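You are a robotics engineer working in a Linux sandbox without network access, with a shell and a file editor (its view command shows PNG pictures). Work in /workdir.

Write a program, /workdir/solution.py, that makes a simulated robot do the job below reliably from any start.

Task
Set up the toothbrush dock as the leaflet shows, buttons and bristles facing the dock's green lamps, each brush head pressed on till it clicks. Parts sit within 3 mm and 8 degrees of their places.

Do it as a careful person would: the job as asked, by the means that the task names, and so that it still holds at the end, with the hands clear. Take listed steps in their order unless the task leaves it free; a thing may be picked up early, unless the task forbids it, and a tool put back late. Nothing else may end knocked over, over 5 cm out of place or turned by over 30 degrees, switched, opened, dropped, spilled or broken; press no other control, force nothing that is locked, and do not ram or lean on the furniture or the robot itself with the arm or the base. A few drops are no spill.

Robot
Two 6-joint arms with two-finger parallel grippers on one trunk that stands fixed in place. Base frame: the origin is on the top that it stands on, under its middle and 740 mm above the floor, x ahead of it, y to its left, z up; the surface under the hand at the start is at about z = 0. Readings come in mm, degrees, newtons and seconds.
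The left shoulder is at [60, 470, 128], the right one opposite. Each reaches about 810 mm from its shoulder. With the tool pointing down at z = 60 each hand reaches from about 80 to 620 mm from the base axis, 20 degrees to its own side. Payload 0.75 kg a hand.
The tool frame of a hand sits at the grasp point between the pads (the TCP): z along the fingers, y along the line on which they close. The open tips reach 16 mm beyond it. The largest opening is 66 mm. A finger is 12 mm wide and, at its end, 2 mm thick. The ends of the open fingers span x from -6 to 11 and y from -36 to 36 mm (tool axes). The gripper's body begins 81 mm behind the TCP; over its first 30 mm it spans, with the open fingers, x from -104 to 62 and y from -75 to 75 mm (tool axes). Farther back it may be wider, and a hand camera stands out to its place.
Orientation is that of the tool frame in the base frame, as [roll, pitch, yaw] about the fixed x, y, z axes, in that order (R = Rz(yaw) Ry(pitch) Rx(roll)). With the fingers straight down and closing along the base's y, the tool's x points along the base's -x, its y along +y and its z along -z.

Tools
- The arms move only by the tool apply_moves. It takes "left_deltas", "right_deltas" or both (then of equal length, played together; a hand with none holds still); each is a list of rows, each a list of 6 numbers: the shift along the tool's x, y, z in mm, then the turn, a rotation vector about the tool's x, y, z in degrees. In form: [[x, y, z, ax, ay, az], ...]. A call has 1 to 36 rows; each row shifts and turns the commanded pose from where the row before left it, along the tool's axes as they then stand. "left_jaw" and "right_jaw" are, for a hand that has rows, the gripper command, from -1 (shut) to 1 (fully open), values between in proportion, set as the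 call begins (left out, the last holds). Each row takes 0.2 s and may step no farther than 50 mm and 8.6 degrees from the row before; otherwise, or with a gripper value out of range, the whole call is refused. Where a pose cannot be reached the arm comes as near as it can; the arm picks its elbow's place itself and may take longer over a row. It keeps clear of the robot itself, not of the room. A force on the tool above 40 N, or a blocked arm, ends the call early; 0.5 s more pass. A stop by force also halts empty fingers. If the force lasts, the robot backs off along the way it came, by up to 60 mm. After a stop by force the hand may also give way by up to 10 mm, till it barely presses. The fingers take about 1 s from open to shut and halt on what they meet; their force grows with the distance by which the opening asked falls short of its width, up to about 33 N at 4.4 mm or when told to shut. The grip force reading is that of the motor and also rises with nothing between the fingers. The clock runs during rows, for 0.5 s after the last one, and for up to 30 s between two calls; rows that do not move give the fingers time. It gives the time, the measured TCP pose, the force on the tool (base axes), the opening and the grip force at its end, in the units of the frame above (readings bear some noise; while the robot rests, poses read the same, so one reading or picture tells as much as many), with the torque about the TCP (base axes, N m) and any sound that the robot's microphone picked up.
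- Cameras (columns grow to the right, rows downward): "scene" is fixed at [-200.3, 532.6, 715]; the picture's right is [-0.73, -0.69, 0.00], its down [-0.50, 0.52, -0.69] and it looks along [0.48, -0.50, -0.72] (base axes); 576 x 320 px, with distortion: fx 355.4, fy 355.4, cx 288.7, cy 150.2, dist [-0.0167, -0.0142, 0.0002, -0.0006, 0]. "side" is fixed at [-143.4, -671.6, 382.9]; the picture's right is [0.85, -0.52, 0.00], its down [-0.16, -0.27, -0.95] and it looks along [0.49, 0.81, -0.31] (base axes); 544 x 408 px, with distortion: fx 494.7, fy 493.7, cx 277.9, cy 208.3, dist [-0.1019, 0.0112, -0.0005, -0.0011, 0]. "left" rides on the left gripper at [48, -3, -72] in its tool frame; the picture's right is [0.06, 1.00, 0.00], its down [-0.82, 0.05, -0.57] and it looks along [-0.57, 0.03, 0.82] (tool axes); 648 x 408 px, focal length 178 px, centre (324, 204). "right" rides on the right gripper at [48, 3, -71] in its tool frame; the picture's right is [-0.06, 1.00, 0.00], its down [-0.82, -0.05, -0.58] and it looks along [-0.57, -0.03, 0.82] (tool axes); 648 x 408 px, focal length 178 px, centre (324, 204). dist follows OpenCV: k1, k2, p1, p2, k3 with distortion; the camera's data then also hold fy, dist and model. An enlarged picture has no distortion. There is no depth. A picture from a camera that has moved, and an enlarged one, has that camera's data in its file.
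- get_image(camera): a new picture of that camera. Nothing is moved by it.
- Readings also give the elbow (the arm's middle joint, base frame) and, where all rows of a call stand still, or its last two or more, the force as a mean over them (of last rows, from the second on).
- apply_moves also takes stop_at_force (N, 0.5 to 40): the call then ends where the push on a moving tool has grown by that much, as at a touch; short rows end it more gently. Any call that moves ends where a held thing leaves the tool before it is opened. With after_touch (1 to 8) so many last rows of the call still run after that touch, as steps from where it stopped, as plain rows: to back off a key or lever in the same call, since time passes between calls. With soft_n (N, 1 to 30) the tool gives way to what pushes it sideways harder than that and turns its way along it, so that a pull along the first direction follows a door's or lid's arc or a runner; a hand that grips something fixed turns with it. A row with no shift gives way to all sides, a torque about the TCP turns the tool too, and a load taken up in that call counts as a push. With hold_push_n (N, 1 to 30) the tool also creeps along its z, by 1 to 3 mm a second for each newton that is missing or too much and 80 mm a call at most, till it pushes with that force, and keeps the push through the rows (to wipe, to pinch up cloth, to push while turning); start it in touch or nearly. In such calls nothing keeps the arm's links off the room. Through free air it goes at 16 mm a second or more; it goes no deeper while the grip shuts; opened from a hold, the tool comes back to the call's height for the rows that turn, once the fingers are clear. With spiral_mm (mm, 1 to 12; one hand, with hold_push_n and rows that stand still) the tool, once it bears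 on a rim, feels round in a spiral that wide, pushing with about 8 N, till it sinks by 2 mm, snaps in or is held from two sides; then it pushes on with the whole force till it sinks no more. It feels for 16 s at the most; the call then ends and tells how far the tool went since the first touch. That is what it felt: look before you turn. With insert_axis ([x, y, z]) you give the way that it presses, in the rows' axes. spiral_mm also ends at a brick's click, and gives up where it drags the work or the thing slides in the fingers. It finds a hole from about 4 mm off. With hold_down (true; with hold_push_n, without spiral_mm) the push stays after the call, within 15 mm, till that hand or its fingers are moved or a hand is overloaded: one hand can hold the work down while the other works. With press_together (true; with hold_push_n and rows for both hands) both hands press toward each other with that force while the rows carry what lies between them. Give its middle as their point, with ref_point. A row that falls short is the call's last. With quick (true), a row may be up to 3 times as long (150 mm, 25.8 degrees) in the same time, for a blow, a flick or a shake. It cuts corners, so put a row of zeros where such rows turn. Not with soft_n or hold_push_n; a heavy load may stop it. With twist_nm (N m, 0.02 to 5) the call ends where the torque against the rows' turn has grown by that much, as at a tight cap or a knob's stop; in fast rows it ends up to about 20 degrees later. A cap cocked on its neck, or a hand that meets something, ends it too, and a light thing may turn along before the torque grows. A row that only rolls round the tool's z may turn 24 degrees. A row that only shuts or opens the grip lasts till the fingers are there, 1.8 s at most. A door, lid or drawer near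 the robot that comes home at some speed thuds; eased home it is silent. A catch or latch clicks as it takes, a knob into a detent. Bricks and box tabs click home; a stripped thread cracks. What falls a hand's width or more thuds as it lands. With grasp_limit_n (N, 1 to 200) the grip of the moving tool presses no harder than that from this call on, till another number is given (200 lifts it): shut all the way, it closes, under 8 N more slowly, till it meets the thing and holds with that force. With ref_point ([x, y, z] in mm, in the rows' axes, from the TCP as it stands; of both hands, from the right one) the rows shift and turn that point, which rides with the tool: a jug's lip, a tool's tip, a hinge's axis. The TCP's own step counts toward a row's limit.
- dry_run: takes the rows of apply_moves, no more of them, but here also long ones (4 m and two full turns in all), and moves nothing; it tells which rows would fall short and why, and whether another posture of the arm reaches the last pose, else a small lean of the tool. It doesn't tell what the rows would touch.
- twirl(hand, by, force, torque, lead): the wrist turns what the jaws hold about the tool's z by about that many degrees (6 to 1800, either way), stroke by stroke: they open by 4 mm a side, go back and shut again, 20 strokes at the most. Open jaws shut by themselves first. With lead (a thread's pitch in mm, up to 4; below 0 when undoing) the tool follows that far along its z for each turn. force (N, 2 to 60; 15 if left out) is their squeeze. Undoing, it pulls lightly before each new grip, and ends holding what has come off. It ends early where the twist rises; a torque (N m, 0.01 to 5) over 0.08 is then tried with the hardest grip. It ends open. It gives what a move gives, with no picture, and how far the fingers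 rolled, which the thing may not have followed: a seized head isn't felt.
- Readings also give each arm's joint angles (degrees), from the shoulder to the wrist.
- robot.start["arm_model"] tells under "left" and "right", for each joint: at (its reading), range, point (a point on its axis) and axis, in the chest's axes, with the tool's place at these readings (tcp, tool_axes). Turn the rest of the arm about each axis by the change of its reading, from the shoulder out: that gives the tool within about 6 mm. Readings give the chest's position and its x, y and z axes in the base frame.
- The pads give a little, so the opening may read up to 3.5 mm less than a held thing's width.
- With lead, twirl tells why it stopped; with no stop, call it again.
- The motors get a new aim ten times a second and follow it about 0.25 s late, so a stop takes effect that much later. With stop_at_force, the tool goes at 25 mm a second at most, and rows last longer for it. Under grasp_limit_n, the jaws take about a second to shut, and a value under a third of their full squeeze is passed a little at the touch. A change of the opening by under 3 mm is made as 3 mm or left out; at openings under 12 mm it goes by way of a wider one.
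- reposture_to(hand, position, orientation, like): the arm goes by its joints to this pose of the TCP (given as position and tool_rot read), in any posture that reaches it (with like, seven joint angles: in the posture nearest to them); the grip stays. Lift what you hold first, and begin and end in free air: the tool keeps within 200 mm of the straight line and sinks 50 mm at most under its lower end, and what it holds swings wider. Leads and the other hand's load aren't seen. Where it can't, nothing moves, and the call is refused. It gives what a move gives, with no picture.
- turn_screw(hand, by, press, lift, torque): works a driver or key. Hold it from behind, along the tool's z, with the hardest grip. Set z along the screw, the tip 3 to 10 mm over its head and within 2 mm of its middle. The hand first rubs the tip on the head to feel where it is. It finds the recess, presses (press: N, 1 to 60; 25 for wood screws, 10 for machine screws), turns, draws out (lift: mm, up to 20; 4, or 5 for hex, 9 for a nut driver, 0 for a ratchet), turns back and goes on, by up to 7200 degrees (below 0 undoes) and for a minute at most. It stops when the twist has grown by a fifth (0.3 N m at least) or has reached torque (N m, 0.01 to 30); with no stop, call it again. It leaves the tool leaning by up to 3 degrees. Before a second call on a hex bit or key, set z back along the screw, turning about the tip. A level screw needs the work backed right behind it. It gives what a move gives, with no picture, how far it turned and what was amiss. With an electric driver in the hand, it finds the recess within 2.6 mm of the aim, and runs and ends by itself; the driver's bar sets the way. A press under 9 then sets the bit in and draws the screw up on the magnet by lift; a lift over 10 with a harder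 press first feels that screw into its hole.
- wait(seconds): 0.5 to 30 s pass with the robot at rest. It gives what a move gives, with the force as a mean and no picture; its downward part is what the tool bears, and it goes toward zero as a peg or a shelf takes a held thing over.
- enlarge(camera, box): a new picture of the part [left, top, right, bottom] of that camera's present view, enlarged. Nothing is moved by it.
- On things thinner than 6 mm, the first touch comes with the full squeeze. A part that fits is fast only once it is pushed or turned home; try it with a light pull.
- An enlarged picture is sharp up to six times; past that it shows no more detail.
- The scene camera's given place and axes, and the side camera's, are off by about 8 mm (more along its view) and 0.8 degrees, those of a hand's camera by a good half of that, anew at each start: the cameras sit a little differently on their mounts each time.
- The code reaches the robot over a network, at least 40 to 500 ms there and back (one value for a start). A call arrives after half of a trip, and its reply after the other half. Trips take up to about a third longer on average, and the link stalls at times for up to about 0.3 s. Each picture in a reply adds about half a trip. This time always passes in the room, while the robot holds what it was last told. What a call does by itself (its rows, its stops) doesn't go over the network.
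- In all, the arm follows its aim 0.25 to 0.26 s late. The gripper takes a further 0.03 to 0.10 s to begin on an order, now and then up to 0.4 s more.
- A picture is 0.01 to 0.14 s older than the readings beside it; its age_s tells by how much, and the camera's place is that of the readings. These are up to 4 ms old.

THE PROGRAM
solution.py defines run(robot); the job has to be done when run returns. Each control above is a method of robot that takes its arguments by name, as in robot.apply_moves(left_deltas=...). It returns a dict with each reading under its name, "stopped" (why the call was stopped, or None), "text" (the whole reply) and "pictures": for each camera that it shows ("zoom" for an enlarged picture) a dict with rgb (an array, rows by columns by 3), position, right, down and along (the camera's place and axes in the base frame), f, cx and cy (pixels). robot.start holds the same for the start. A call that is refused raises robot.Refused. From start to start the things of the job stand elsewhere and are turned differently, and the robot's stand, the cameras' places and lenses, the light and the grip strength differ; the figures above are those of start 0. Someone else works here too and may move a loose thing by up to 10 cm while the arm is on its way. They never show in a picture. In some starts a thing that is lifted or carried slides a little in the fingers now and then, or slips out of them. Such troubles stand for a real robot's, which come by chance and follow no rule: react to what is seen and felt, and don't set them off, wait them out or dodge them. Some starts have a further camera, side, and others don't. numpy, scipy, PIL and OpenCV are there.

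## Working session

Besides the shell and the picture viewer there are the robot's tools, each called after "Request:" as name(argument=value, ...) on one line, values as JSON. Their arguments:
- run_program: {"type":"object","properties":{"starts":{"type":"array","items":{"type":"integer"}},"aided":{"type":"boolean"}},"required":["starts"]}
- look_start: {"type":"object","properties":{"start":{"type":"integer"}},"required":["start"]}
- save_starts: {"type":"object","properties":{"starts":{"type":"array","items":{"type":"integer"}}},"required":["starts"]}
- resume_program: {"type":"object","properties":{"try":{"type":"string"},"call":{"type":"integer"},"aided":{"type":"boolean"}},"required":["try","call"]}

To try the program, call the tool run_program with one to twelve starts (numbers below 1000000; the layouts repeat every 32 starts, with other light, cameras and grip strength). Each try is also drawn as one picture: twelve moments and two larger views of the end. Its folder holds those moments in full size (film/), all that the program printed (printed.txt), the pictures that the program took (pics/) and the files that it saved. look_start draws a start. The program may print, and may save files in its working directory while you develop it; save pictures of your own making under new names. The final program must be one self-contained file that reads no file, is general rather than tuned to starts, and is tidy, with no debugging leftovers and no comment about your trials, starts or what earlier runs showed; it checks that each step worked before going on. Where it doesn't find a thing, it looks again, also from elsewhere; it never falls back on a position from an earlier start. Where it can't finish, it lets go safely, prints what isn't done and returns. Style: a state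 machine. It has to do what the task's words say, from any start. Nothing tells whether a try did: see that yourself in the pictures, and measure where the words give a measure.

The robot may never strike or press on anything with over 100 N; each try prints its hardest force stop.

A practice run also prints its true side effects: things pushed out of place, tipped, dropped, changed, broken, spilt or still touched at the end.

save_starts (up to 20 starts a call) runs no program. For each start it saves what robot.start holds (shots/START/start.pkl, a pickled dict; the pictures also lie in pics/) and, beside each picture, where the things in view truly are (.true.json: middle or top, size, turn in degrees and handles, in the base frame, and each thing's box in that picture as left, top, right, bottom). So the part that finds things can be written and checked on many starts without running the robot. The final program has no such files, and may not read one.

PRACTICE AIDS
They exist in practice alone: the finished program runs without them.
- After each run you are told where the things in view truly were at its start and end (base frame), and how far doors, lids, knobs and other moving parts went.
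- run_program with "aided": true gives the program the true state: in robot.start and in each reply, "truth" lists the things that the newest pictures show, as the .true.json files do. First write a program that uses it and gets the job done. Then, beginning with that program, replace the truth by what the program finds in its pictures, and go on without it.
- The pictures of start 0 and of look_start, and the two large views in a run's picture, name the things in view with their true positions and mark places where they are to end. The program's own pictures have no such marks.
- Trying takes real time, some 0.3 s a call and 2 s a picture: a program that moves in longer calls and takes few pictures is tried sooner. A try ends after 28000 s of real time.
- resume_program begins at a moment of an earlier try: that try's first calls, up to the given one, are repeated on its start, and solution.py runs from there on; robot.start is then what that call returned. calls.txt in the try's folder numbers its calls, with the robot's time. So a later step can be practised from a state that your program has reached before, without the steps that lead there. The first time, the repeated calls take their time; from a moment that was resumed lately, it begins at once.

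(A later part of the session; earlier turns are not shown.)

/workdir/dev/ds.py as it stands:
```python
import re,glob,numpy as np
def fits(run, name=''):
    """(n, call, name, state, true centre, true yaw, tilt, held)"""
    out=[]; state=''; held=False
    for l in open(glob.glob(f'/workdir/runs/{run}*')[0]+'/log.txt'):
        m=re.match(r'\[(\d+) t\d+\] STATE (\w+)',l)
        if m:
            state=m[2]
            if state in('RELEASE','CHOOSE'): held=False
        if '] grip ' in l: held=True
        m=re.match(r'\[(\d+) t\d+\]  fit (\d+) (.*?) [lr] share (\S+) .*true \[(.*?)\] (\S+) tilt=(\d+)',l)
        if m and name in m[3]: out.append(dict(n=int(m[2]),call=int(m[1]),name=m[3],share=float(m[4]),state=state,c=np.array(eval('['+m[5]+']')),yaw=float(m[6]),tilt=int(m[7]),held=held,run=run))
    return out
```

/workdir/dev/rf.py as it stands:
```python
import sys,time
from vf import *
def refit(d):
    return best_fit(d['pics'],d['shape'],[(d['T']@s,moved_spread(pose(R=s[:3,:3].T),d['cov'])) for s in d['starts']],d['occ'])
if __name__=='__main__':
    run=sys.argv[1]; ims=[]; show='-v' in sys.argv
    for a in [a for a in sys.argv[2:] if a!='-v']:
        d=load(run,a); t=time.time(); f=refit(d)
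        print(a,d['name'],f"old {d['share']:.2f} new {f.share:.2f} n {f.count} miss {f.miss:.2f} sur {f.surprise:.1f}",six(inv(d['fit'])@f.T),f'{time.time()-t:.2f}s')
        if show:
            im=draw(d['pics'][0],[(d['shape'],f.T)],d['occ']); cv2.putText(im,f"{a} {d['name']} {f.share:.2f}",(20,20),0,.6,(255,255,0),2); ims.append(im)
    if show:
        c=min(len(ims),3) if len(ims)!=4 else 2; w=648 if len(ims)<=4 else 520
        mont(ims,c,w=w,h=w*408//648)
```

```bash
cd /workdir/dev; cat m4_parts.py; cat t25.py
```

```text
from m3_edge import *  # BUILD-DROP
# ---------------------------------------------------------------- the things of the job (mm; buttons, bristles and lamps face -y)

FACING_FRONT = spin(0, 90.0)
DOCK_TOP, POST_PITCH, POST_Y, POST_TOP = 24.0, 60.0, 5.4, 42.0
TRAY_FLOOR = 4.0
SHOULDER_TOP, COLLAR_TOP, SHAFT_TOP = 140.2, 149.3, 175.0
BRUSHES = ((PINK, YELLOW), (BLACK, GREEN), (TEAL, ORANGE))   # handle and ring, from the left as the lamps face you
COLOUR_NAMES = {PINK: "pink", BLACK: "black", TEAL: "teal", YELLOW: "yellow", GREEN: "green", ORANGE: "orange"}


def dock_shape():
    shape = Shape().box((200, 85, 22), (0, 0, DOCK_TOP - 11), WHITE, 4, 6.55)
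    for k in (-1, 0, 1):
        shape.patch((15.8, 3.84), pose((k * POST_PITCH, -31, DOCK_TOP + 0.2)), LAMP, 1.5)
    return shape


def tray_shape():
    shape = Shape().box((172, 56, 16), (0, 0, 8), SLATE, 4, 1.0, solid=False).patch((166.7, 50.7), pose((0, 0, 15.55)), WHITE, 4, hollow=True)
    for k in (-1, 0, 1):
        shape.circle(5.45, TRAY_FLOOR, (0, 1), (-1, 0), SLATE, 28, marking=True, frame=pose((k * POST_PITCH, 0, 0)))
    for k in (-1, 1):
        shape.solid(box_corners((171.4, 1.9, 15.4), (0, k * 26.75, 8))).solid(box_corners((1.9, 55.4, 15.4), (k * 84.75, 0, 8)))
    shape.cover = Shape().solid(box_corners((172, 56, 16), (0, 0, 8)))
    return shape


def handle_shape(colour):
    shape = Shape().turned([(12.0, 0), (13.9, 3), (13.9, 30), (14.0, 60), (13.9, 90), (13.25, 115), (11.85, 139), (10.6, SHOULDER_TOP)], colour, 2.5, 32)
    if colour == BLACK:
        shape.blur_below(85.0)   # seen from above, its glossy flanks mirror what lies around
    shape.turned([(6.55, SHOULDER_TOP), (6.55, COLLAR_TOP - 1.1), (5.45, COLLAR_TOP)], WHITE, 1.7)
    shape.turned([(2.04, COLLAR_TOP), (2.04, SHAFT_TOP - 0.6), (1.44, SHAFT_TOP)], STEEL, 1.7, 12)
    shape.box((10.55, 5, 61.5), (0, -12, 81.3), WHITE, 2, 0.8)
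    return shape.circle(4.55, 15.1, (0, 1), (1, 0), BUTTON, 16, marking=True, frame=pose((0, 0, 100.3), FACING_FRONT))


def ring_shape(colour):
    shape = Shape().turned([(11.05, 0), (11.5, 0.45), (11.5, 8.55), (11.05, 9)], colour, 1.6, 56)
    shape.bore = radius, low, high = 6.92, 0.85, 8.15
    shape.circle(radius + low, 9, (0, 1), (-1, 1), colour, 40)
    return shape.circle(radius, high, (-1, 1), (-1, 0), colour, 40).circle(radius, low, (-1, 0), (-1, -1), colour, 40)


def head_shape():
    shape = Shape(plain=True).turned([(7.7, 0), (7.7, 6.5), (7.52, 14.5), (6.8, 24.5), (5.73, 35.5), (4.25, 47.5), (3.55, 56.5), (3.6, 65.5)], SHADED, 2)
    cup = pose((0, 0, 71), FACING_FRONT)
    return shape.turned([(4.4, -3.6), (6.55, -1.5), (6.55, 3.9)], SHADED, 1.3, frame=cup).turned([(6.0, 3.9), (6.0, 11.35)], SHADED, 1.3, frame=cup)


def finger_shape(width):
    """Both fingers in the tool's frame at an opening."""
    shape = Shape()
    for s in (-1, 1):
        y = s * (width / 2 - 0.08)
        front, back, outer = np.array([8.6, y, 16]), np.array([-1.4, y, 16]), np.array([8.6, y + s * 1.75, 16])
        rise_front, rise_back = np.array([0.201, s * 0.448, -1]), np.array([-0.359, s * 0.101, -1])
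        shape.line(outer + rise_front, outer + 22 * rise_front, (1, 0, -0.3), (0, s, 1), BLACK, 0.7, marking=True)
        shape.line(front - (0.7, 0, 0), back + (0.7, 0, 0), (0, -s * 0.3, -1), (0, -s, 1), BLACK, 0.4, marking=True)
        shape.line(back + rise_back, back + 40 * rise_back, (1, 0, 0), (-0.3, -s, 0), BLACK, 1.2, marking=True)
    return shape


def finger_hull(width, side):
    return np.array([(x, side * (width / 2 + y), 16 - up) for up in (0, 85)
                     for x in (-1.4 - 0.36 * up, 8.6 + 0.2 * up) for y in (0.1 * up, 1.75 + 0.45 * up)])


def finger_cover(width):
    """What the fingers hide from the hand's camera, in the tool's frame."""
    return Shape().solid(finger_hull(width, -1)).solid(finger_hull(width, 1))


def balls_along(a, b, radius, count):
    return np.column_stack([np.linspace(a, b, count), np.full(count, radius)])


def around(radius, heights, count):
    a, z = mesh(np.arange(count) * 2 * np.pi / count, heights)
    return np.column_stack([radius * np.cos(a), radius * np.sin(a), z])


def slab_probes(size, z):
    """Points on a flat thing and points just beside it."""
    x, y = mesh(np.linspace(-1, 1, 8) * (size[0] / 2 - 9), np.linspace(-1, 1, 3) * (size[1] / 2 - 9))
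    inner = np.column_stack([x, y, 0 * x + z])
    x, y = np.hstack([mesh(np.linspace(-0.85, 0.85, 7), (-1, 1)), mesh((-1, 1), np.linspace(-0.6, 0.6, 4))])
    return inner, np.column_stack([x * (size[0] / 2 + 14), y * (size[1] / 2 + 14), 0 * x + size[2] / 2])


class Thing:
    """Something on the table: how it looks, the room it takes (boxes, rods and balls) and where it is."""

    def __init__(self, name, kind, shape, stuff, size, probes, boxes=None, rods=(), balls=np.zeros((0, 4))):
        self.name, self.kind, self.shape, self.stuff, self.size = name, kind, shape, stuff, np.array(size, float)
        self.inner, self.outer = probes
        self.middle = self.size * UP / 2
        self.boxes = [(pose(self.middle), self.size / 2)] if boxes is None else boxes
        self.rods, self.balls = rods, balls
        self.T = None          # pose, while it is known
        self.was = None        # its pose before it was lost
        self.faced = False     # whether its front has been seen
        self.level = None      # its height, while it stands upright on something known
        self.rests_on = None   # the thing that carries it, if it isn't the table
        self.riders = {}       # the things that sit fast on it, with their poses in its frame
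        self.mark = None       # its number in the calibration
        self.last_view = None  # the arm that last measured it, and its joint angles then
        self.holder = None     # the holder that it comes in
        self.slots = []        # of a holder: where its parts stand

    @property
    def top(self):
        return self.size[2] + (5.0 if self.was is None else self.was[2, 3])

    @property
    def rides(self):
        return self.rests_on is not None and self in self.rests_on.riders

    @property
    def pieces(self):
        return [(self, EYE)] + list(self.riders.items())

    @property
    def whole(self):
        return Stack([(piece.shape, offset) for piece, offset in self.pieces])

    def bounds(self, margin=0.0):
        """Corners of a box round the thing and its riders."""
        size = np.append(self.size[:2], max(offset[2, 3] + piece.size[2] for piece, offset in self.pieces))
        return box_corners(size + 2 * margin, size * UP / 2)

    def put(self, T):
        for piece, offset in self.pieces:
            piece.T = T @ offset


def make_dock():
    size = (200, 85, DOCK_TOP)
    posts = [((k * POST_PITCH, POST_Y, 20), (k * POST_PITCH, POST_Y, POST_TOP - 4.5), 4.5) for k in (-1, 0, 1)]
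    return Thing("dock", "dock", dock_shape(), WHITE, size, slab_probes(size, DOCK_TOP), rods=posts)


def make_tray():
    size = (172, 56, 16)
    x, y = mesh(np.linspace(-78, 78, 9), (-20, 0, 20))
    walls = [(pose((0, k * 26.8, 8)), np.array([86, 1.2, 8])) for k in (-1, 1)] + [(pose((k * 84.8, 0, 8)), np.array([1.2, 28, 8])) for k in (-1, 1)]
    return Thing("drip tray", "tray", tray_shape(), SLATE, size, slab_probes(size, 8), walls, balls=np.column_stack([x, y, 0 * x + 8, 0 * x + 8]))


def make_handle(colour):
    probes = around(3, np.linspace(22, 130, 8), 2), np.vstack([around(26, (40, 85, 125), 6), around(4, (-22, 172), 3)])
    return Thing(COLOUR_NAMES[colour] + " handle", "handle", handle_shape(colour), colour, (28, 28, SHAFT_TOP), probes, [],
                 [((0, 0, 14), (0, 0, 128), 14), ((0, 0, 140), (0, 0, 170), 5)], balls_along((0, 0, 14), (0, 0, 130), 14, 8))


def make_ring(colour):
    return Thing(COLOUR_NAMES[colour] + " ring", "ring", ring_shape(colour), colour, (23, 23, 9), (around(9.2, [6], 10), around(21, [4], 10)), [],
                 [((0, 0, -2), (0, 0, -1), 11.5)], np.column_stack([around(7, [4.5], 6), np.full(6, 4.5)]))


def make_head(number):
    probes = around(1, np.linspace(5, 70, 9), 2), np.vstack([around(18, (10, 35, 60), 6), around(3, (-13, 90), 3)])
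    return Thing(f"brush head {number}", "head", head_shape(), WHITE, (15.4, 15.4, 77.5), probes, [],
                 [((0, 0, 8), (0, 0, 61), 7.5), ((0, 0, 70.5), (0, -5, 70.5), 7.5)], balls_along((0, 0, 8), (0, -2, 69.5), 8, 5))


def make_holder(name, size, pitch, level, peg_top=0.0):
    holder = Thing(name, "holder", Shape().box(size, (0, 0, size[2] / 2), WOOD, 4, 1.0), WOOD, size, slab_probes(size, size[2]),
                   rods=[((k * pitch, 0, 0), (k * pitch, 0, peg_top - 2), 2) for k in (-1, 0, 1) if peg_top])
    holder.slots = [pose((k * pitch, 0, level)) for k in (-1, 0, 1)]
    return holder


def make_holders():
    return make_holder("handle block", (200, 56, 24), 65, 5), make_holder("peg board", (170, 50, 12), 55, 12, 28)


def make_leaflet():
    face = pose((0, -48, 132.5), spin(0, 90 - np.degrees(np.arctan2(96, 265))))
    shape = Shape().patch((420, 282), face, WHITE, 8).solid(np.array([(x, y, z) for x in (-210, 210) for y, z in ((-95, 0), (96, 0), (0, 264))]))
    x, y = mesh(np.linspace(-198, 198, 9), (-130, -90, -30, 40))
    inner = carry(face, np.column_stack([x, y, 0 * x]))
    x, y = np.hstack([mesh(np.linspace(-200, 200, 9), [-162]), mesh((-232, 232), (-135, -115, -95, -70))])
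    boxes = [(face @ pose((0, 0, -10)), np.array([210, 141, 10])), (pose((0, 48, 132.5)), np.array([210, 48, 132.5]))]
    return Thing("leaflet", "leaflet", shape, WHITE, (420, 193, 265), (inner, carry(face, np.column_stack([x, y, 0 * x]))), boxes)


def make_pole():
    """The pole between the arms, which is part of the robot."""
    foot, knee = np.array([0.0, 0, 108]), np.array([-156.0, -5, 573])
    shape = Shape().turned([(52, 0), (52, 112)], BLACK, 200, 4).turned([(25, 0), (25, 490)], BLACK, 900, 4, pose(foot, swing(UP, knee - foot)))
    pole = Thing("pole", "pole", shape, BLACK, (330, 104, 580), (None, None), [], [((0, 0, 0), (0, 0, 66), 54), (foot, knee, 28)])
    pole.T = EYE
    return pole


from rf import *
from ds import fits
import pickle
TURNS=pose(R=spin(2,np.arange(0.0,360,3)))
ROWS=[(s,z) for s in (-1,1) for z in (58,66,74,82,90,108)]
PANEL=np.array([(3.5*s,-14.6,z) for s,z in ROWS]); FLANKS=np.array([(8.8*s,-10.8,z) for s,z in ROWS])
def votes(pic,T,others):
    eye,poses=pic.camera[:3,3],T@TURNS
    points=np.stack([carry(poses,PANEL),carry(poses,FLANKS)])
    uv=pic.project(points)
    outward=np.stack([np.broadcast_to(-poses[:,None,:3,1],points[0].shape),unit(FLANKS*(1,1,0))@poses[:,:3,:3].transpose(0,2,1)])
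    facing=(outward*unit(eye-points)).sum(-1)
    seen=pic.holds(uv)&(facing>0.05)
    for shape,place in others:
        seen&=~shape.cover.blocks(carry(inv(place),eye),carry(inv(place),points.reshape(-1,3)),2.5).reshape(seen.shape)
    seen=seen.all(0)
    e=unit(carry(inv(poses),eye[None])[...,:2]-PANEL[:,:2])
    seen&=np.abs(PANEL[:,0]*e[...,1]-PANEL[:,1]*e[...,0])<12
    a,b=pic.colours(uv[0]),pic.colours(uv[1])
    white=ramp(saturation(a),0.24,0.12)*ramp(a.min(-1),55,95)
    edge=np.maximum(ramp(np.log((a.min(-1)+5)/(b.min(-1)+5)),0.15,0.45),ramp(saturation(b)-saturation(a),0.08,0.2))
    score=(white*edge*seen).sum(1)/np.maximum(seen.sum(1),8)
    return gaussian_filter1d(score,1.5,mode='wrap'),np.minimum(seen.sum(1)/6,1),facing[0].mean(1)
if __name__=='__main__':
  R=[]
  for run in [f'022_start{k}' for k in (0,4,5,7)]+[f'023_start{k}' for k in (1,2,5,6,8,9)]:
    last=None
    for f in fits(run,'handle'):
        if 'block' in f['name'] or f['call']==last or f['tilt']>3 or f['share']<0.5 or f['state']=='SURVEY': continue
        last=f['call']; d=load(run,f['n']); T=d['fit']@pose(R=spin(2,wrap(f['yaw']-yaw_of(d['fit']))))
        s,sight,facing=votes(d['pics'][0],T,d['occ']+[(k,T@o) for k,o in d['shape'].pieces[1:]]); k=s.argmax()
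        R.append((run,f['n'],f['name'],f['state'],f['held'],s.max(),wrap(3.*k),s[0],sight[0],facing[0],s[11:-10].max(),sight[k]))
  A=np.array([r[5:] for r in R]); print(len(R))
  vis=A[:,3]>0.9
  print('visible',vis.sum(),'score at truth pct',np.percentile(A[vis,2],[0,1,5,25,50,90]).round(2))
  print('argmax err',np.percentile(abs(A[vis,1]),[50,75,90,97,100]))
  print('best wrong score pct',np.percentile(A[:,5],[50,90,97,99,100]).round(2))
  for r in R:
    if r[8]>0.9 and r[7]<0.45 or r[5]>0.3 and abs(r[6])>14: print(*[round(x,2) if isinstance(x,(float,np.floating)) else x for x in r])
```

```bash
cd /workdir/dev; cat m2_shape.py m3_edge.py
```

```text
from m1_kin import *  # BUILD-DROP
from scipy.spatial import ConvexHull  # BUILD-TOP
# ---------------------------------------------------------------- shapes

WHITE, BLACK, SLATE, STEEL, WOOD, PINK, TEAL, YELLOW, GREEN, ORANGE, LAMP, BUTTON, SHADED = range(13)


def box_corners(size, centre):
    signs = np.array([[a, b, c] for a in (-1, 1) for b in (-1, 1) for c in (-1, 1)])
    return signs * np.asarray(size, float) / 2 + centre


class Shape:
    """A rigid thing: the outlines that it shows to a camera and the solids that block a view."""

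    def __init__(self, plain=False):
        self.plain = plain               # of one colour, so that only its outer contour shows
        self.edges = np.zeros((0, 15))   # point, tangent, two face normals, fillet radius, stuff, marking
        self.skin = np.zeros((0, 9))     # round surfaces: centre, axis, radius, slope, stuff
        self.hulls, self.cones, self.corners = [], [], np.zeros((0, 3))
        self.bore = None                 # radius, lower and upper end of a hole along z
        self.cover = self                # the shape with which it hides other things

    def _add(self, p, t, n1, n2, fillet, stuff, marking):
        cols = [np.broadcast_to(np.asarray(v, float), p.shape) for v in (p, unit(t), unit(n1), unit(n2))]
        self.edges = np.vstack([self.edges, np.hstack(cols + [np.tile([fillet, stuff, marking], (len(p), 1))])])
        return self

    def line(self, a, b, n1, n2, stuff, gap, fillet=0.0, marking=False):
        """Edge between two faces; a marking lies on face n1 and has its outside towards n2."""
        a, b = np.asarray(a, float), np.asarray(b, float)
        n = max(2, int(round(np.linalg.norm(b - a) / gap)))
        return self._add(a + np.outer((np.arange(n) + 0.5) / n, b - a), b - a, n1, n2, fillet, stuff, marking)

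    def circle(self, radius, z, n1, n2, stuff, count, fillet=0.0, marking=False, frame=EYE):
        """Round edge about the frame's z; its face normals are given as (radial, axial)."""
        a = (np.arange(count) + 0.5) * 2 * np.pi / count
        R = frame[:3, :3]
        out, axis = np.column_stack([np.cos(a), np.sin(a), 0 * a]) @ R.T, R[:, 2]
        return self._add(frame[:3, 3] + radius * out + z * axis, np.cross(axis, out),
                         n1[0] * out + n1[1] * axis, n2[0] * out + n2[1] * axis, fillet, stuff, marking)

    def patch(self, size, frame, stuff, gap, hollow=False):
        """Rectangular marking in the frame's x-y plane; a hollow one has the stuff around it."""
        pts = carry(frame, [[a * size[0] / 2, b * size[1] / 2, 0] for a, b in ((-1, -1), (1, -1), (1, 1), (-1, 1))])
        for a, b in zip(pts, np.roll(pts, -1, 0)):
            self.line(a, b, frame[:3, 2], np.cross(a - b if hollow else b - a, frame[:3, 2]), stuff, gap, marking=True)
        return self

    def solid(self, points):
        planes = np.unique(ConvexHull(points).equations.round(5), axis=0)
        self.hulls.append(planes)
        self.corners = np.vstack([self.corners, points])
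        return self

    def box(self, size, centre, stuff, gap, fillet=0.0, solid=True):
        half, axes = np.asarray(size, float) / 2 - fillet, np.eye(3)
        for k in range(3):
            i, j = (k + 1) % 3, (k + 2) % 3
            for si in (-1, 1):
                for sj in (-1, 1):
                    mid = np.asarray(centre) + si * half[i] * axes[i] + sj * half[j] * axes[j]
                    self.line(mid - half[k] * axes[k], mid + half[k] * axes[k], si * axes[i], sj * axes[j], stuff, gap, fillet)
        if solid:
            self.solid(box_corners(np.asarray(size) - 0.6 * fillet, centre))
        return self

    def turned(self, profile, stuff, gap, count=24, frame=EYE, solid=True):
        """Body of revolution about the frame's z; the profile runs upwards as (radius, z)."""
        profile = np.asarray(profile, float)
        normals = [(0, -1)] + [tuple(unit([z1 - z0, r0 - r1])) for (r0, z0), (r1, z1) in zip(profile, profile[1:])] + [(0, 1)]
        for (r, z), n1, n2 in zip(profile, normals, normals[1:]):
            self.circle(r, z, n1, n2, stuff, count, frame=frame)
            self.corners = np.vstack([self.corners, carry(frame, box_corners((2 * r, 2 * r, 0), (0, 0, z))[::2])])
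        for (r0, z0), (r1, z1) in zip(profile, profile[1:]):
            n = int(round((z1 - z0) / gap))
            for k in (np.arange(n) + 0.5) / max(n, 1):
                centre = carry(frame, (0, 0, z0 + k * (z1 - z0)))
                self.skin = np.vstack([self.skin, np.r_[centre, frame[:3, 2], r0 + k * (r1 - r0), (r1 - r0) / (z1 - z0), stuff]])
            if solid:
                self.cones.append((inv(frame), r0, z0, r1, z1))
        return self

    def blur_below(self, z):
        """Leaves out the outline below a height."""
        self.edges, self.skin = self.edges[self.edges[:, 2] > z], self.skin[self.skin[:, 2] > z]

    def outline(self, eye):
        """Points of the visible outline, the outward normals of their sight planes, and the stuff inside."""
        p, t, n1, n2 = (self.edges[:, k:k + 3] for k in (0, 3, 6, 9))
        fillet, stuff, marking = self.edges[:, 12:].T
        v = eye - p
        v = v - t * (v * t).sum(1, keepdims=True)
        dist, v = np.linalg.norm(v, axis=1), unit(v)
        m = np.cross(t, v)
        m *= np.where((m * np.where(marking[:, None] > 0, n2, n1 + n2)).sum(1) < 0, -1, 1)[:, None]
        sine = np.clip(fillet / np.maximum(dist, 1e-6), 0, 1)
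        m = m * np.sqrt(1 - sine ** 2)[:, None] + v * sine[:, None]
        f1, f2 = (v * n1).sum(1) - sine, (v * n2).sum(1) - sine
        seen = np.where(marking > 0, f1 > 0.08, f1 * f2 < 0)
        points, normals, stuffs = [(p + fillet[:, None] * m)[seen]], [m[seen]], [stuff[seen]]
        if len(self.skin):
            c, axis, r, slope = self.skin[:, :3], self.skin[:, 3:6], self.skin[:, 6], self.skin[:, 7]
            along = ((eye - c) * axis).sum(1)
            aside = eye - c - axis * along[:, None]
            cosine = (r + slope * along) / np.maximum(np.linalg.norm(aside, axis=1), 1e-6)
            seen, cosine = np.abs(cosine) < 0.95, np.clip(cosine, -1, 1)[:, None]
            for sign in (-1, 1):
                out = unit(aside) * cosine + sign * np.cross(axis, unit(aside)) * np.sqrt(1 - cosine ** 2)
                points.append((c + r[:, None] * out)[seen])
                normals.append(unit(out - slope[:, None] * axis)[seen])
                stuffs.append(self.skin[seen, 8])
        points, normals, stuffs = np.vstack(points), np.vstack(normals), np.concatenate(stuffs).astype(int)
        depth = -200.0 if self.plain else 1.5
        free = ~self.blocks(eye, points + 0.35 * normals + depth * unit(eye - points), -0.1)
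        return points[free], normals[free], stuffs[free]

    def blocks(self, eye, points, margin):
        """Which lines of sight from the eye to these points pass through the thing, grown by a margin."""
        hit = np.zeros(len(points), bool)
        for planes in self.hulls:
            start, rate = planes[:, :3] @ eye + planes[:, 3] - margin, (points - eye) @ planes[:, :3].T
            cut = -start / np.where(np.abs(rate) < 1e-9, 1e-9, rate)
            hit |= np.where(rate < -1e-9, cut, 0).max(1, initial=0) < np.where(rate >= -1e-9, cut, 1).min(1, initial=1)
        for back, r0, z0, r1, z1 in self.cones:
            e = carry(back, eye)
            d = carry(back, points) - e
            dz = np.where(np.abs(d[:, 2]) < 1e-9, 1e-9, d[:, 2])
            grow = max(margin, 0)
            ta, tb = (z0 - grow - e[2]) / dz, (z1 + grow - e[2]) / dz
            lo, hi = np.maximum(np.minimum(ta, tb), 0), np.minimum(np.maximum(ta, tb), 1)
            k = (r1 - r0) / (z1 - z0 + 2 * grow)
            ra, rb = r0 + margin + k * (e[2] - z0 + grow), k * dz
            A, B = d[:, 0] ** 2 + d[:, 1] ** 2 - rb ** 2, d[:, :2] @ e[:2] - ra * rb
            nearest = np.clip(-B / np.where(np.abs(A) < 1e-9, 1e-9, A), lo, hi)
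            depth = np.min([A * t * t + 2 * B * t for t in (lo, hi, nearest)], 0) + e[0] ** 2 + e[1] ** 2 - ra ** 2
            hit |= (lo < hi) & (depth < 0)
        if self.bore:
            d = points - eye
            ends = eye + d * np.clip((np.array(self.bore[1:])[:, None] - eye[2]) / (d[:, 2] + 1e-9), 0, 1)[..., None]
            hit &= np.linalg.norm(ends[..., :2], axis=-1).max(0) > self.bore[0] - margin
        return hit


class Stack:
    """Shapes that sit fast on each other, each with its pose, seen as one."""

    def __init__(self, pieces):
        self.pieces = pieces

    def outline(self, eye):
        found = []
        for shape, T in self.pieces:
            points, normals, stuffs = shape.outline(carry(inv(T), eye))
            points, normals = carry(T, points), normals @ T[:3, :3].T
            free, lifted = np.ones(len(points), bool), points + 0.35 * normals + 1.5 * unit(eye - points)
            for other, place in self.pieces:
                if other is not shape:
                    free &= ~other.blocks(carry(inv(place), eye), carry(inv(place), lifted), 0.2)
            found.append((points[free], normals[free], stuffs[free]))
        return [np.concatenate(column) for column in zip(*found)]
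from m2_shape import *  # BUILD-DROP
from scipy.ndimage import gaussian_filter1d  # BUILD-TOP
# ---------------------------------------------------------------- pictures and edge fitting

HUES = {WOOD: (37, 5, 0.28), PINK: (-15, 16, 0.22), TEAL: (178, 16, 0.3), YELLOW: (49, 7, 0.52),   # hue, its range, least vividness
        GREEN: (125, 22, 0.36), ORANGE: (22, 7, 0.62), LAMP: (150, 22, 0.2)}
EDGE_BIAS = 1.9       # pixels; neighbouring edge points err together, so each counts for little
SHAPE_ERROR = 0.12    # mm by which an outline may differ from its model
MOST_SURPRISE = 7.0   # standard deviations by which a fit may lie off its guess


class Picture:
    """A picture, white-balanced, with its camera's pose in whatever frame the things in it are sought."""

    def __init__(self, data):
        self.rgb = self.raw = np.asarray(data["rgb"], np.float32)
        self.f, self.centre = float(data["f"]), np.array([data["cx"], data["cy"]]) - 0.5
        self.size = np.array(self.raw.shape[1::-1])
        u, _, vt = np.linalg.svd(np.column_stack([data["right"], data["down"], data["along"]]))
        self.given = pose(data["position"], u @ vt)
        self.camera = self.given
        self.arm, self.q, self.opening = None, None, None   # the arm that took it, as it then stood

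    def project(self, points):
        c = carry(inv(self.camera), points)
        return self.centre + self.f * c[..., :2] / np.maximum(c[..., 2:], 1.0)

    def rays(self, uv):
        uv = (np.atleast_2d(uv) - self.centre) / self.f
        return unit(np.column_stack([uv, np.ones(len(uv))])) @ self.camera[:3, :3].T

    def at_height(self, uv, z):
        d = self.rays(uv)
        return self.camera[:3, 3] + d * ((z - self.camera[2, 3]) / np.minimum(d[:, 2], -1e-3))[:, None]

    def holds(self, uv, border=2):
        return ((uv > border) & (uv < self.size - 1 - border)).all(-1)

    def colours(self, uv):
        uv = np.asarray(uv, np.float32)
        return cv2.remap(self.rgb, uv[..., 0], uv[..., 1], cv2.INTER_LINEAR, borderMode=cv2.BORDER_REPLICATE)


def saturation(rgb):
    return np.ptp(rgb, axis=-1) / (rgb.max(-1) + 12)


def vividness(rgb):
    """Saturation that stays high where a bright colour is washed out by glare."""
    return np.ptp(rgb, axis=-1) / np.minimum(rgb.max(-1) + 12, 165)


def hue_match(rgb, stuff):
    r, g, b = np.moveaxis(rgb, -1, 0)
    middle, width, _ = HUES[stuff]
    return ramp(np.abs(wrap(np.degrees(np.arctan2(np.sqrt(3) * (g - b), 2 * r - g - b)) - middle)), width + 8, width)


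def likeness(rgb, stuff):
    """How well colours fit a stuff, from 0 to 1."""
    top, sat = rgb.max(-1), saturation(rgb)
    if stuff not in HUES:
        warm = (rgb[..., 0] - rgb[..., 2]) / (top + 12)
        if stuff == WHITE:
            return ramp(sat, 0.36, 0.2) * ramp(top, 50, 90)
        if stuff == SHADED:
            return ramp(sat, 0.36, 0.2) * ramp(top, 15, 35)
        if stuff == BLACK:
            return ramp(warm, 0.3, 0.14) * ramp(top, 150, 100) * ramp(sat, 0.45, 0.3)
        if stuff == STEEL:
            return ramp(sat, 0.6, 0.4)
        return ramp(warm, 0.16, 0.04) * ramp(sat, 0.42, 0.3)
    weakest = HUES[stuff][2]
    return hue_match(rgb, stuff) * ramp(vividness(rgb), weakest - 0.12, weakest)


def find_edges(pic, uv, normal, stuff, reach, keep=3):
    """The best few edges along each normal: their offsets in pixels and their merits."""
    offsets = np.arange(-reach - 5, reach + 6)
    along = np.column_stack([-normal[:, 1], normal[:, 0]])
    grid = uv[:, None] + offsets[None, :, None] * normal[:, None]
    profile = np.mean([pic.colours(grid + k * along[:, None]) for k in (-2, -1, 0, 1, 2)], 0)
    slope = gaussian_filter1d(profile, 1.0, axis=1, order=1)
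    inside = (np.roll(profile, 2, 1) + np.roll(profile, 3, 1)) / 2
    outside = (np.roll(profile, -2, 1) + np.roll(profile, -3, 1)) / 2
    strength = np.linalg.norm(slope, axis=2)
    merit = 1 - np.exp(-np.maximum(strength - 1.0, 0) / (3 + 0.04 * np.minimum(inside.max(2), outside.max(2))))
    for kind in np.unique(stuff):
        rows = stuff == kind
        a, b = inside[rows], outside[rows]
        fits = likeness(a, kind)
        if kind == WHITE:
            fits *= np.maximum(ramp(a.min(2) - b.min(2), 0, 0.12 * a.min(2) + 8), ramp(saturation(b) - saturation(a), 0.05, 0.2))
        elif kind == SHADED:
            contrast = np.log((a.mean(2) + 10) / (b.mean(2) + 10))
            fits *= np.maximum(np.maximum(ramp(contrast, 0, 0.15), 0.7 * ramp(-contrast, 0.1, 0.5)), ramp(saturation(b) - saturation(a), 0.05, 0.2))
        elif kind in (BLACK, BUTTON):
            fits = np.maximum(fits * ramp(b.max(2) - a.max(2), -4, 10), ramp(b.max(2) / (a.max(2) + 5), 1.35, 1.8) * ramp(a.max(2), 125, 95))
        elif kind == SLATE:
            fits *= 1 - 0.8 * likeness(b, kind) * ramp(np.abs(a.max(2) - b.max(2)), 70, 35)
        elif kind != STEEL:
            paler = ramp(vividness(a) - vividness(b), 0.02, 0.16)
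            fits = hue_match(a, kind) * ramp(vividness(a) / HUES[kind][2], 0.5, 0.8) * np.maximum(paler, 1 - 0.8 * hue_match(b, kind))
        merit[rows] *= fits
    before, after = np.roll(strength, 1, 1), np.roll(strength, -1, 1)
    merit *= (strength >= before) & (strength > after) & (np.abs(offsets) <= reach) & pic.holds(grid, 3)
    best = np.argsort(-merit, 1)[:, :keep]
    fine = offsets + np.clip(0.5 * (before - after) / np.minimum(before - 2 * strength + after, -1e-6), -0.5, 0.5)
    return np.take_along_axis(fine, best, 1), np.take_along_axis(merit, best, 1)


def sight_lines(pic, shape, T, others=(), margin=1.5):
    """A thing's unhidden outline in a picture: pixels, normals, stuff, and pixels moved per step of its pose."""
    M = inv(pic.camera) @ T
    points, normals, stuff = shape.outline(inv(M)[:3, 3])
    c = carry(M, points)
    uv = pic.centre + pic.f * c[:, :2] / np.maximum(c[:, 2:], 1.0)
    ok = (c[:, 2] > 12) & pic.holds(uv, 4)
    for other, place in others:
        if ok.any():
            back = inv(place)
            ok[ok] = ~other.cover.blocks(carry(back, pic.camera[:3, 3]), carry(back @ T, points[ok]), margin)
    points, normals, stuff, c, uv = points[ok], normals[ok], stuff[ok], c[ok], uv[ok]
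    flat = (normals @ M[:3, :3].T)[:, :2]
    scale = pic.f / (c[:, 2] * np.linalg.norm(flat, axis=1))
    return uv, unit(flat), stuff, np.hstack([normals, np.radians(np.cross(points, normals))]) * scale[:, None]


class Fit:
    """A pose found in pictures, the information that the edges gave about it, and the share of outline found."""

    def __init__(self, T, info, share=0.0, count=0, miss=9.0, surprise=0.0):
        self.T, self.info, self.count, self.miss, self.surprise = T, info, count, miss, surprise
        self.share = share if surprise < MOST_SURPRISE else 0.0
        self.merit = self.share - 0.15 * miss - 0.004 * surprise ** 2


def fit_pose(pics, shape, T, cov, others=(), start=None, rounds=5, margin=1.5):
    """Fits a shape's outline to the edges in pictures, given a prior pose and its covariance in the shape's axes."""
    prior, weight = T, np.linalg.inv(cov)
    T, spread = (T, cov) if start is None else (start, cov / 5)
    fit = Fit(T, np.zeros((6, 6)))
    for turn in range(rounds):
        rows, found, merits = [], [], []
        for pic in pics:
            uv, normal, stuff, J = sight_lines(pic, shape, T, others, margin)
            if len(uv):
                doubt = np.sqrt(np.einsum("ij,jk,ik->i", J, spread, J))
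                offsets, merit = find_edges(pic, uv, normal, stuff, int(np.clip(2.5 * np.percentile(doubt, 85) + 3, 4, 70)))
                rows.append(J), found.append(offsets), merits.append(merit)
        if sum(map(len, rows)) < 8:
            return fit
        J, found, merits = np.vstack(rows), np.vstack(found), np.vstack(merits)
        doubt = np.sqrt(np.einsum("ij,jk,ik->i", J, spread, J))
        away, step = six(inv(prior) @ T), np.zeros(6)
        for shrink in (1.5, 1.0, 0.7, 0.5, 0.35, 0.25, 0.17, 0.12):
            width = np.maximum(doubt * shrink, 0.7)[:, None]
            miss = found - (J @ step)[:, None]
            vote = merits * np.exp(-0.5 * (miss / width) ** 2)
            vote /= vote.sum(1, keepdims=True) + 0.08
            vote /= width ** 2 + EDGE_BIAS ** 2
            info = (J * vote.sum(1, keepdims=True)).T @ J
            step = np.linalg.solve(info + weight, J.T @ (vote * found).sum(1) - weight @ away)
        T = T @ step_of(step)
        slack = np.hypot(1, SHAPE_ERROR * np.linalg.norm(J[:, :3], axis=1))
        miss = np.where(merits > 0.15, np.abs(found - (J @ step)[:, None]), 99).min(1) / slack
        good, away = miss < 1.5, six(inv(prior) @ T)
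        fit = Fit(T, info, good.mean(), good.sum(), np.sqrt(np.mean(miss[good] ** 2)) if good.any() else 9.0, np.sqrt(away @ weight @ away))
        spread = spread * 0.12
        if turn >= 1 and np.percentile(doubt, 85) < 6 and np.abs(J @ step).max() < 1.0:
            break
    return fit


def best_fit(pics, shape, priors, others):
    """The best fit from several prior poses; while it is poor, it is begun again from scattered poses."""
    fit, (T, cov) = max(((fit_pose(pics, shape, *prior, others), prior) for prior in priors), key=lambda pair: pair[0].merit)
    steps = np.random.default_rng(0).multivariate_normal(np.zeros(6), cov, 4)
    for step in np.vstack([steps, -steps]):
        if fit.share > 0.88:
            break
        fit = max(fit, fit_pose(pics, shape, T, cov, others, T @ step_of(step)), key=lambda fit: fit.merit)
    return fit
```

```bash
cd /workdir/dev; cat m6_space.py; sed -n 284,297p m8_job.py
```

```text
from m5_arm import *  # BUILD-DROP
from scipy.sparse.csgraph import dijkstra  # BUILD-TOP
# ---------------------------------------------------------------- free space and ways through it

FINGER_LEVELS = (2.0, 10.0, 20.0, 32.0, 46.0, 62.0, 80.0)   # mm from the tips
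TIP_BALLS = 12
HAND_BALLS = np.array([(x, y, -97, 16) for x in (-18, 18) for y in (-46, -16, 16, 46)]
                      + [(53, 0, -83, 16), (-78, 0, -123, 29), (-45, 0, -132, 20), (0, 0, -135, 34), (0, 0, -172, 36), (0, 0, -205, 40)], float)
JOINT_COST = np.array([1.0, 1.0, 0.8, 0.4, 0.4, 0.3])
FAR = 60.0


def hand_balls(opening):
    """Balls that fill the hand, in the tool's frame; those of the fingertips come first."""
    balls = []
    for up in FINGER_LEVELS:
        radius = min(0.9 + 0.175 * up, 12.5)
        for x in np.linspace(-1.4 - 0.36 * min(up, 66) + radius, 8.6 + 0.2 * min(up, 66) - radius, 3):
            balls += [(x, s * (opening / 2 + 0.1 * up + radius), 16 - up, radius) for s in (-1, 1)]
    return np.vstack([balls, HAND_BALLS])


def link_points(arm, q):
    """Shoulder, elbow and wrist."""
    return carry(arm.base, chain(arm.side, arm.bent(q))[1][..., 1:4, :])


def arm_rods(arm):
    """Rods that fill an arm: foot, turret, upper arm, forearm and hand."""
    shoulder, elbow, wrist = link_points(arm, arm.goal)
    foot, hand = shoulder * (1, 1, 0), carry(arm.tool_at(arm.goal), (0, 0, -50))
    return [(foot, foot + 45 * UP, 112), (foot, shoulder, 65), (shoulder, elbow, 55), (elbow, wrist, 50), (wrist, hand, 95)]


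class Space:
    """The room that one arm has among the things and the other arm."""

    def __init__(self, arm, other, placed, floor=0.0):
        self.arm, self.floor = arm, floor
        placed = [(piece, T @ offset) for thing, T in placed for piece, offset in thing.pieces]
        self.boxes = [(inv(T @ place), half) for thing, T in placed for place, half in thing.boxes]
        self.rods = [(*carry(T, [a, b]), r) for thing, T in placed for a, b, r in thing.rods]
        self.rods += [(a, b, r + 20) for a, b, r in arm_rods(other)] if other else []
        self.own_base = arm_rods(arm)[:2]

    def gaps(self, q, opening, load=np.zeros((0, 4)), tips_may_touch=False):
        """For each set of joint angles, the gap to the table and to each obstacle."""
        balls = np.vstack([hand_balls(opening), load])
        shoulder, elbow, wrist = np.moveaxis(link_points(self.arm, q), -2, 0)
        links = [elbow + k * (wrist - elbow) for k in (0, 0.2, 0.4, 0.6, 0.8)] + [shoulder + k * (elbow - shoulder) for k in (0.5, 0.75)]
        points = np.concatenate([carry(self.arm.tool_at(q), balls[:, :3]), np.stack(links, 1)], 1)
        radii = np.concatenate([balls[:, 3], (52, 45, 40, 40, 40, 45, 48)])
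        heights = (points[..., 2] - radii)[:, TIP_BALLS if tips_may_touch else 0:-2]
        gaps = [heights.min(1) - self.floor] + [self._to_rod(points[:, :-7], radii[:-7], *rod) for rod in self.own_base]
        return np.minimum(np.column_stack(gaps + self._to_obstacles(points, radii)), FAR)

    def room_for(self, points, radii):
        """The least gap between each set of balls and the obstacles."""
        return np.min(self._to_obstacles(points, radii), 0)

    def _to_obstacles(self, points, radii):
        gaps = []
        low, high = points.min((0, 1)) - FAR - 50, points.max((0, 1)) + FAR + 50
        for back, half in self.boxes:
            local = np.abs(carry(back, points)) - half
            gaps.append((np.sqrt(np.square(np.maximum(local, 0)).sum(-1)) - radii).min(1))
        for a, b, r in self.rods:
            near = (np.minimum(a, b) - r < high).all() and (np.maximum(a, b) + r > low).all()
            gaps.append(self._to_rod(points, radii, a, b, r) if near else np.full(len(points), FAR))
        return gaps

    @staticmethod
    def _to_rod(points, radii, a, b, r):
        d = points - a
        along = d @ (b - a)
        share = np.clip(along / ((b - a) @ (b - a)), 0, 1)
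        square = np.einsum("ijk,ijk->ij", d, d) - 2 * share * along + share ** 2 * ((b - a) @ (b - a))
        return (np.sqrt(np.maximum(square, 0)) - r - radii).min(1)

    def route(self, start, end, opening, load=np.zeros((0, 4))):
        """A list of joint angles that leads from start to end, as wide of everything as it can, or None."""
        nodes = np.vstack([start, end, self._by_ways(start, end)])
        room = self.gaps(nodes, opening, load)
        for margin in (30.0, 18.0, 10.0):
            keep = room.min(1) >= margin
            keep[:2] = True
            path = self._search(nodes[keep], room[:2], margin, opening, load)
            if path is not None:
                return path
        return None

    def _by_ways(self, start, end):
        shares, rises, outwards = mesh((0, 0.2, 0.5, 0.8, 1), (25, 70, 130, 200), (-130, -60, 0, 70))
        tools = self.arm.tool_at(start + shares[:, None] * (end - start))
        radial = unit((tools[:, :3, 3] - SHOULDER[self.arm.side]) * (1, 1, 0))
        regular = self.arm.joints_for(shifted(tools, rises[:, None] * UP + outwards[:, None] * radial))
        dice = np.random.default_rng(0)
        mixed = start + dice.random((90, 6)) * (end - start) + dice.normal(size=(90, 6)) * (10, 14, 18, 6, 12, 20) - (0, 12, 8, 0, 0, 0)
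        nodes = np.vstack([regular, mixed])
        nodes = nodes[joint_room(nodes) > 0.5]
        leans = self.arm.tool_at(np.vstack([start, end, nodes]))[:, 2, 2]
        return nodes[leans[2:] < max(leans[0], leans[1], -0.85) + 0.05]

    def _search(self, nodes, end_room, margin, opening, load):
        cost = np.linalg.norm((nodes[:, None] - nodes[None]) * JOINT_COST, axis=2) + 6.0
        checked = set()
        for _ in range(70):
            total, before = dijkstra(cost, indices=0, return_predecessors=True)
            if not np.isfinite(total[1]):
                return None
            order = [1]
            while order[0] != 0:
                order.insert(0, before[order[0]])
            for a, b in zip(order, order[1:]):
                if (a, b) not in checked:
                    sweep = np.abs(nodes[b] - nodes[a]) @ (8, 8, 7, 4, 5, 2)
                    shares = np.linspace(0, 1, 3 + int(sweep / 22))
                    needed = margin
                    for node, gone in ((a, shares), (b, 1 - shares)):
                        if node < 2:
                            needed = np.minimum(needed, end_room[node] - 2.5 + 0.06 * sweep * gone[:, None])
                    if (self.gaps(nodes[a] + shares[:, None] * (nodes[b] - nodes[a]), opening, load) < needed).any():
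                        cost[a, b] = cost[b, a] = 0
                        break
                    checked.add((a, b))
            else:
                return list(nodes[order[1:]])
        return None


def posture_cost(q):
    """Dislike of joint limits and of a stretched arm; infinite out of reach."""
    room = joint_room(q)
    cost = 3 * ramp(room, 7, 0) ** 2 + 3 * ramp(q[..., 2], 45, 14) ** 2
    return np.where(room > 0.6, cost, np.inf)


# ---------------------------------------------------------------- grasps

PAD = np.array([3.6, 0.0, 12.0])   # middle of the pads' ends, in the tool's frame
TILTS = (0, -10, 10, -20, 20, -28, 28, -35, 35, -41, 41, 47)


class Grasps:
    """Ways to hold a thing: tool poses in its frame, the widths held, the openings to come with, and their drawbacks."""

    def __init__(self, R, points, width, opening, cost):
        self.tools = pose(points - R @ PAD, R)
        self.width, self.opening, self.cost = (np.broadcast_to(v, len(R)).astype(float) for v in (width, opening, cost))

    def __add__(self, other):
        for name in ("tools", "width", "opening", "cost"):
            setattr(self, name, np.concatenate([getattr(self, name), getattr(other, name)]))
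        return self


def pads_above(clear, tilt):
    """Height of the pads when the lowest corner of the fingertips is just clear of a level."""
    return clear + (16 - PAD[2]) * np.cos(np.radians(tilt)) + 5 * np.abs(np.sin(np.radians(tilt)))


def grasps_of(thing, T):
    """All grasps worth trying on a thing that lies or stands like this."""
    if thing.kind == "tray":
        return tray_grasps()
    if thing.kind != "ring" and lean_of(T) > 40:
        return lying_grasps(thing, T)
    heading, tilt = mesh(np.arange(-180, 180, 10), TILTS)
    R, off_front = tool_down(heading, tilt), np.abs(wrap(heading + 90))
    if thing.kind == "ring":
        return Grasps(R, np.outer(pads_above(1.8, tilt), UP), 23.0, 40.0, 0.0)
    if thing.kind == "head":
        return Grasps(R, np.outer(pads_above(14.0, tilt), UP), 15.0, 36.0, 0.6 * np.abs(np.cos(np.radians(off_front))))
    over_button = np.abs(off_front - 90) < 49
    return Grasps(R, np.outer(pads_above(106.0, tilt), UP), 26.5, 44.0, np.where(over_button, np.inf, 3.0 * (off_front > 90) + np.abs(np.sin(np.radians(off_front)))))


def lying_grasps(thing, T):
    """Grasps from above on a handle or head that has fallen over, leaning so that it can be stood up again."""
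    height, width = (120.0, 26.0) if thing.kind == "handle" else (20.0, 14.5)
    up = T[2, :3]
    turn, tilt = mesh((0, 180), (42, 47, 52, 60, 70))
    R = tool_down(np.degrees(np.arctan2(-up[1], -up[0])) + turn, np.where(turn == 0, tilt, -tilt))
    return Grasps(R, height * UP + 0.06 * width * R[:, :, 2] * (1, 1, 0), width, width + 20, 0.0)


def tray_grasps():
    x, heading, tilt = mesh((0, -20, 20, -45, 45, -70, 70), (0, 180), TILTS)
    grasps = Grasps(tool_down(heading, tilt), np.column_stack([x, 0 * x, pads_above(3.5, tilt)]), 56.0, FULL_OPENING, (x / 22) ** 2)
    x, y, heading, tilt = mesh((0, -35, 35, -70, 70), (-26.8, 26.8), (0, 180), TILTS)
    grasps += Grasps(tool_down(heading, tilt), np.column_stack([x, y, pads_above(4.5, tilt)]), 2.5, 20.0, 25 + (x / 22) ** 2)
    x, heading, tilt = mesh((-84.8, 84.8), (-90, 90), TILTS)
    return grasps + Grasps(tool_down(heading, tilt), np.column_stack([x, 0 * x, pads_above(4.5, tilt)]), 2.5, 20.0, 45.0)


# ---------------------------------------------------------------- choosing arm, grasp and, where needed, a place to put a part down on the way

RISE_OVER = {"tray": 60.0, "handle": 88.0, "ring": 60.0, "head": 88.0}   # lift that clears a part, or takes it clear of its seat
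RELAY_COST = 9.0


def likenesses_of(thing):
    """The turns about its axis that leave a thing as it was."""
    return pose(R=spin(2, np.arange(0.0, 360.0, {"ring": 10, "tray": 180}.get(thing.kind, 360))))


def reach_cost(arm, tools, rise):
    lean = np.degrees(np.arccos(np.clip(-tools[..., 2, 2], -1, 1)))
    return posture_cost(arm.joints_for(tools)) + 0.3 * posture_cost(arm.joints_for(shifted(tools, rise * UP))) + (lean / 15) ** 2


def hand_cost(space, tools, openings, rise):
    """Cost of having the open hand at each of these poses; infinite where it doesn't fit or reach."""
    cost = reach_cost(space.arm, tools, rise)
    for opening in np.unique(openings):
        rows = np.flatnonzero((openings == opening) & np.isfinite(cost))
        if len(rows):
            gaps = space.gaps(space.arm.joints_for(tools[rows]), opening, tips_may_touch=True)
            cost[rows] += np.where(gaps.min(1) < 1.5, np.inf, (6 * ramp(gaps, 18, 0) ** 3).sum(1))
    return cost


class Plan:
    """One move of a part by one arm: to its seat, or else to a spot on the table."""

    def __init__(self, cost, arm, grasps, k, spot=None):
        self.cost, self.arm, self.spot = cost, arm, spot
        self.tool, self.width, self.opening = grasps.tools[k], grasps.width[k], grasps.opening[k]


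class Planner:
    def __init__(self, arms, others, part, seat):
        self.arms, self.others, self.part, self.seat = arms, others, part, seat
        self.rise = RISE_OVER[part.kind]

    def space(self, arm, T):
        return Space(arm, None, self.others + [(self.part, T)])

    def costs_at(self, arm, T, grasps, rows=slice(None)):
        return hand_cost(self.space(arm, T), T @ grasps.tools[rows], grasps.opening[rows], self.rise)

    def seat_costs(self, arm, grasps):
        """For each grasp, the cost at the seat, with the part turned in the best of the ways that look alike."""
        cost = self.costs_at(arm, self.seat, grasps) + grasps.cost
        if self.part.kind in ("ring", "tray"):
            twins = likenesses_of(self.part)[:, None] @ grasps.tools
            order = {key.tobytes(): k for k, key in enumerate(grasps.tools.round(3) + 0.0)}
            cost = np.min([cost[[order[key.tobytes()] for key in twin.round(3) + 0.0]] for twin in twins], 0)
        return cost

    def best(self, barred=()):
        """The cheapest plan, or None; barred lists (arm, tool pose in the part's frame) that did not work."""
        grasps, picks, plans = grasps_of(self.part, self.part.T), {}, []
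        for arm in self.arms:
            picks[arm] = self.costs_at(arm, self.part.T, grasps) + 0.3 * grasps.cost
            for tool in [tool for who, tool in barred if who is arm]:
                picks[arm] += 20.0 * (np.abs(grasps.tools - tool)[:, :3, :3].max((1, 2)) < 0.3)
            if np.isfinite(picks[arm]).any():
                total = picks[arm] + self.seat_costs(arm, grasps)
                plans.append(Plan(total.min(), arm, grasps, total.argmin()))
        least = min(cost.min() for cost in picks.values())
        if plans and min(plan.cost for plan in plans) > least + RELAY_COST:
            plans += self.relays(grasps, picks)
        return min((plan for plan in plans if np.isfinite(plan.cost)), key=lambda plan: plan.cost, default=None)

    def free_spots(self):
        """Poses on the table where the part can stand clear of everything, and how crowded they are."""
        x, y, yaw = mesh(np.arange(100, 470, 35), np.arange(-385, 390, 35), np.arange(0, 360, 360 if self.part.kind == "ring" else 30))
        spots = pose(np.column_stack([x, y, 0 * x]), spin(2, yaw))
        room = Space(self.arms[0], None, self.others).room_for(carry(spots, self.part.balls[:, :3]), self.part.balls[:, 3])
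        return spots[room > 18], 3 * ramp(room[room > 18], FAR, 18) ** 2

    def spot_for(self, arm, opening):
        """The best spot for the part as the arm now holds it, or None."""
        spots, crowding = self.free_spots()
        tools = spots @ inv(arm.in_hand)
        hope = reach_cost(arm, tools, self.rise) + crowding + np.linalg.norm(spots[:, :3, 3] - self.part.T[:3, 3], axis=1) / 100
        rows = np.argsort(hope)[:25]
        cost = [hope[k] + hand_cost(self.space(arm, spots[k]), tools[k, None], np.array([opening]), self.rise)[0] for k in rows]
        return spots[rows[np.argmin(cost)]] if np.isfinite(cost).any() else None

    def relays(self, grasps, picks):
        spots, crowding = self.free_spots()
        later = grasps_of(self.part, EYE)
        legs = [[self._leg(arm, grasps, picks[arm], spots) for arm in self.arms],
                [self._leg(arm, later, self.seat_costs(arm, later), spots) for arm in self.arms]]
        hope = crowding + sum(np.min([leg[-1] for leg in pair], 0) for pair in legs)
        plans, tried = [], []
        for s in np.argsort(hope):
            if not np.isfinite(hope[s]) or len(tried) > 40 or any(plan.cost < hope[s] + RELAY_COST + 1.5 for plan in plans):
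                break
            if sum(np.array_equal(spots[s, :3, 3], place) for place in tried) >= 3:
                continue
            tried.append(spots[s, :3, 3])
            first, second = ([(cost + self.costs_at(arm, spots[s], held, rows), arm, rows) for arm, held, rows, cost, _ in pair if len(rows)] for pair in legs)
            total, arm, rows = min(first, key=lambda leg: leg[0].min())
            plans.append(Plan(total.min() + min(leg[0].min() for leg in second) + crowding[s] + RELAY_COST, arm, grasps, rows[total.argmin()], spots[s]))
        return plans

    def _leg(self, arm, grasps, cost, spots):
        """The most promising grasps for one leg of a relay, and the least that the leg may cost at each spot."""
        rows = np.argsort(cost)[:48:2]
        rows = rows[np.isfinite(cost[rows])]
        hope = (reach_cost(arm, spots[:, None] @ grasps.tools[rows], self.rise) + cost[rows]).min(1) if len(rows) else np.full(len(spots), np.inf)
        return arm, grasps, rows, cost[rows], hope


        trace("guesses", thing.name, [(round(score, 2), six(T).round()) for score, T in guesses(evidence)])  # DEV
        yield from (T for score, T in guesses(evidence) if self.is_free(thing, T))
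        thing.rests_on = support

    def find(self, thing, views):
        for T in self.candidates(thing, views):
            arm = self.inspect(thing, T, self.arms_near(T))
            if arm:
                holder = thing.holder
                in_holder = holder and holder.T is not None and np.linalg.norm((holder.T @ np.array(holder.slots) - thing.T)[:, :3, 3], axis=1).min() < 7
                thing.rests_on, level = (holder, holder.slots[0][2, 3]) if in_holder else (None, 0.0)
                thing.level = level if abs(thing.T[2, 3] - level) < 3.5 and lean_of(thing.T) < 3 else None
                for step in self.steps:
                    if step.part is thing and step.on_base:
```

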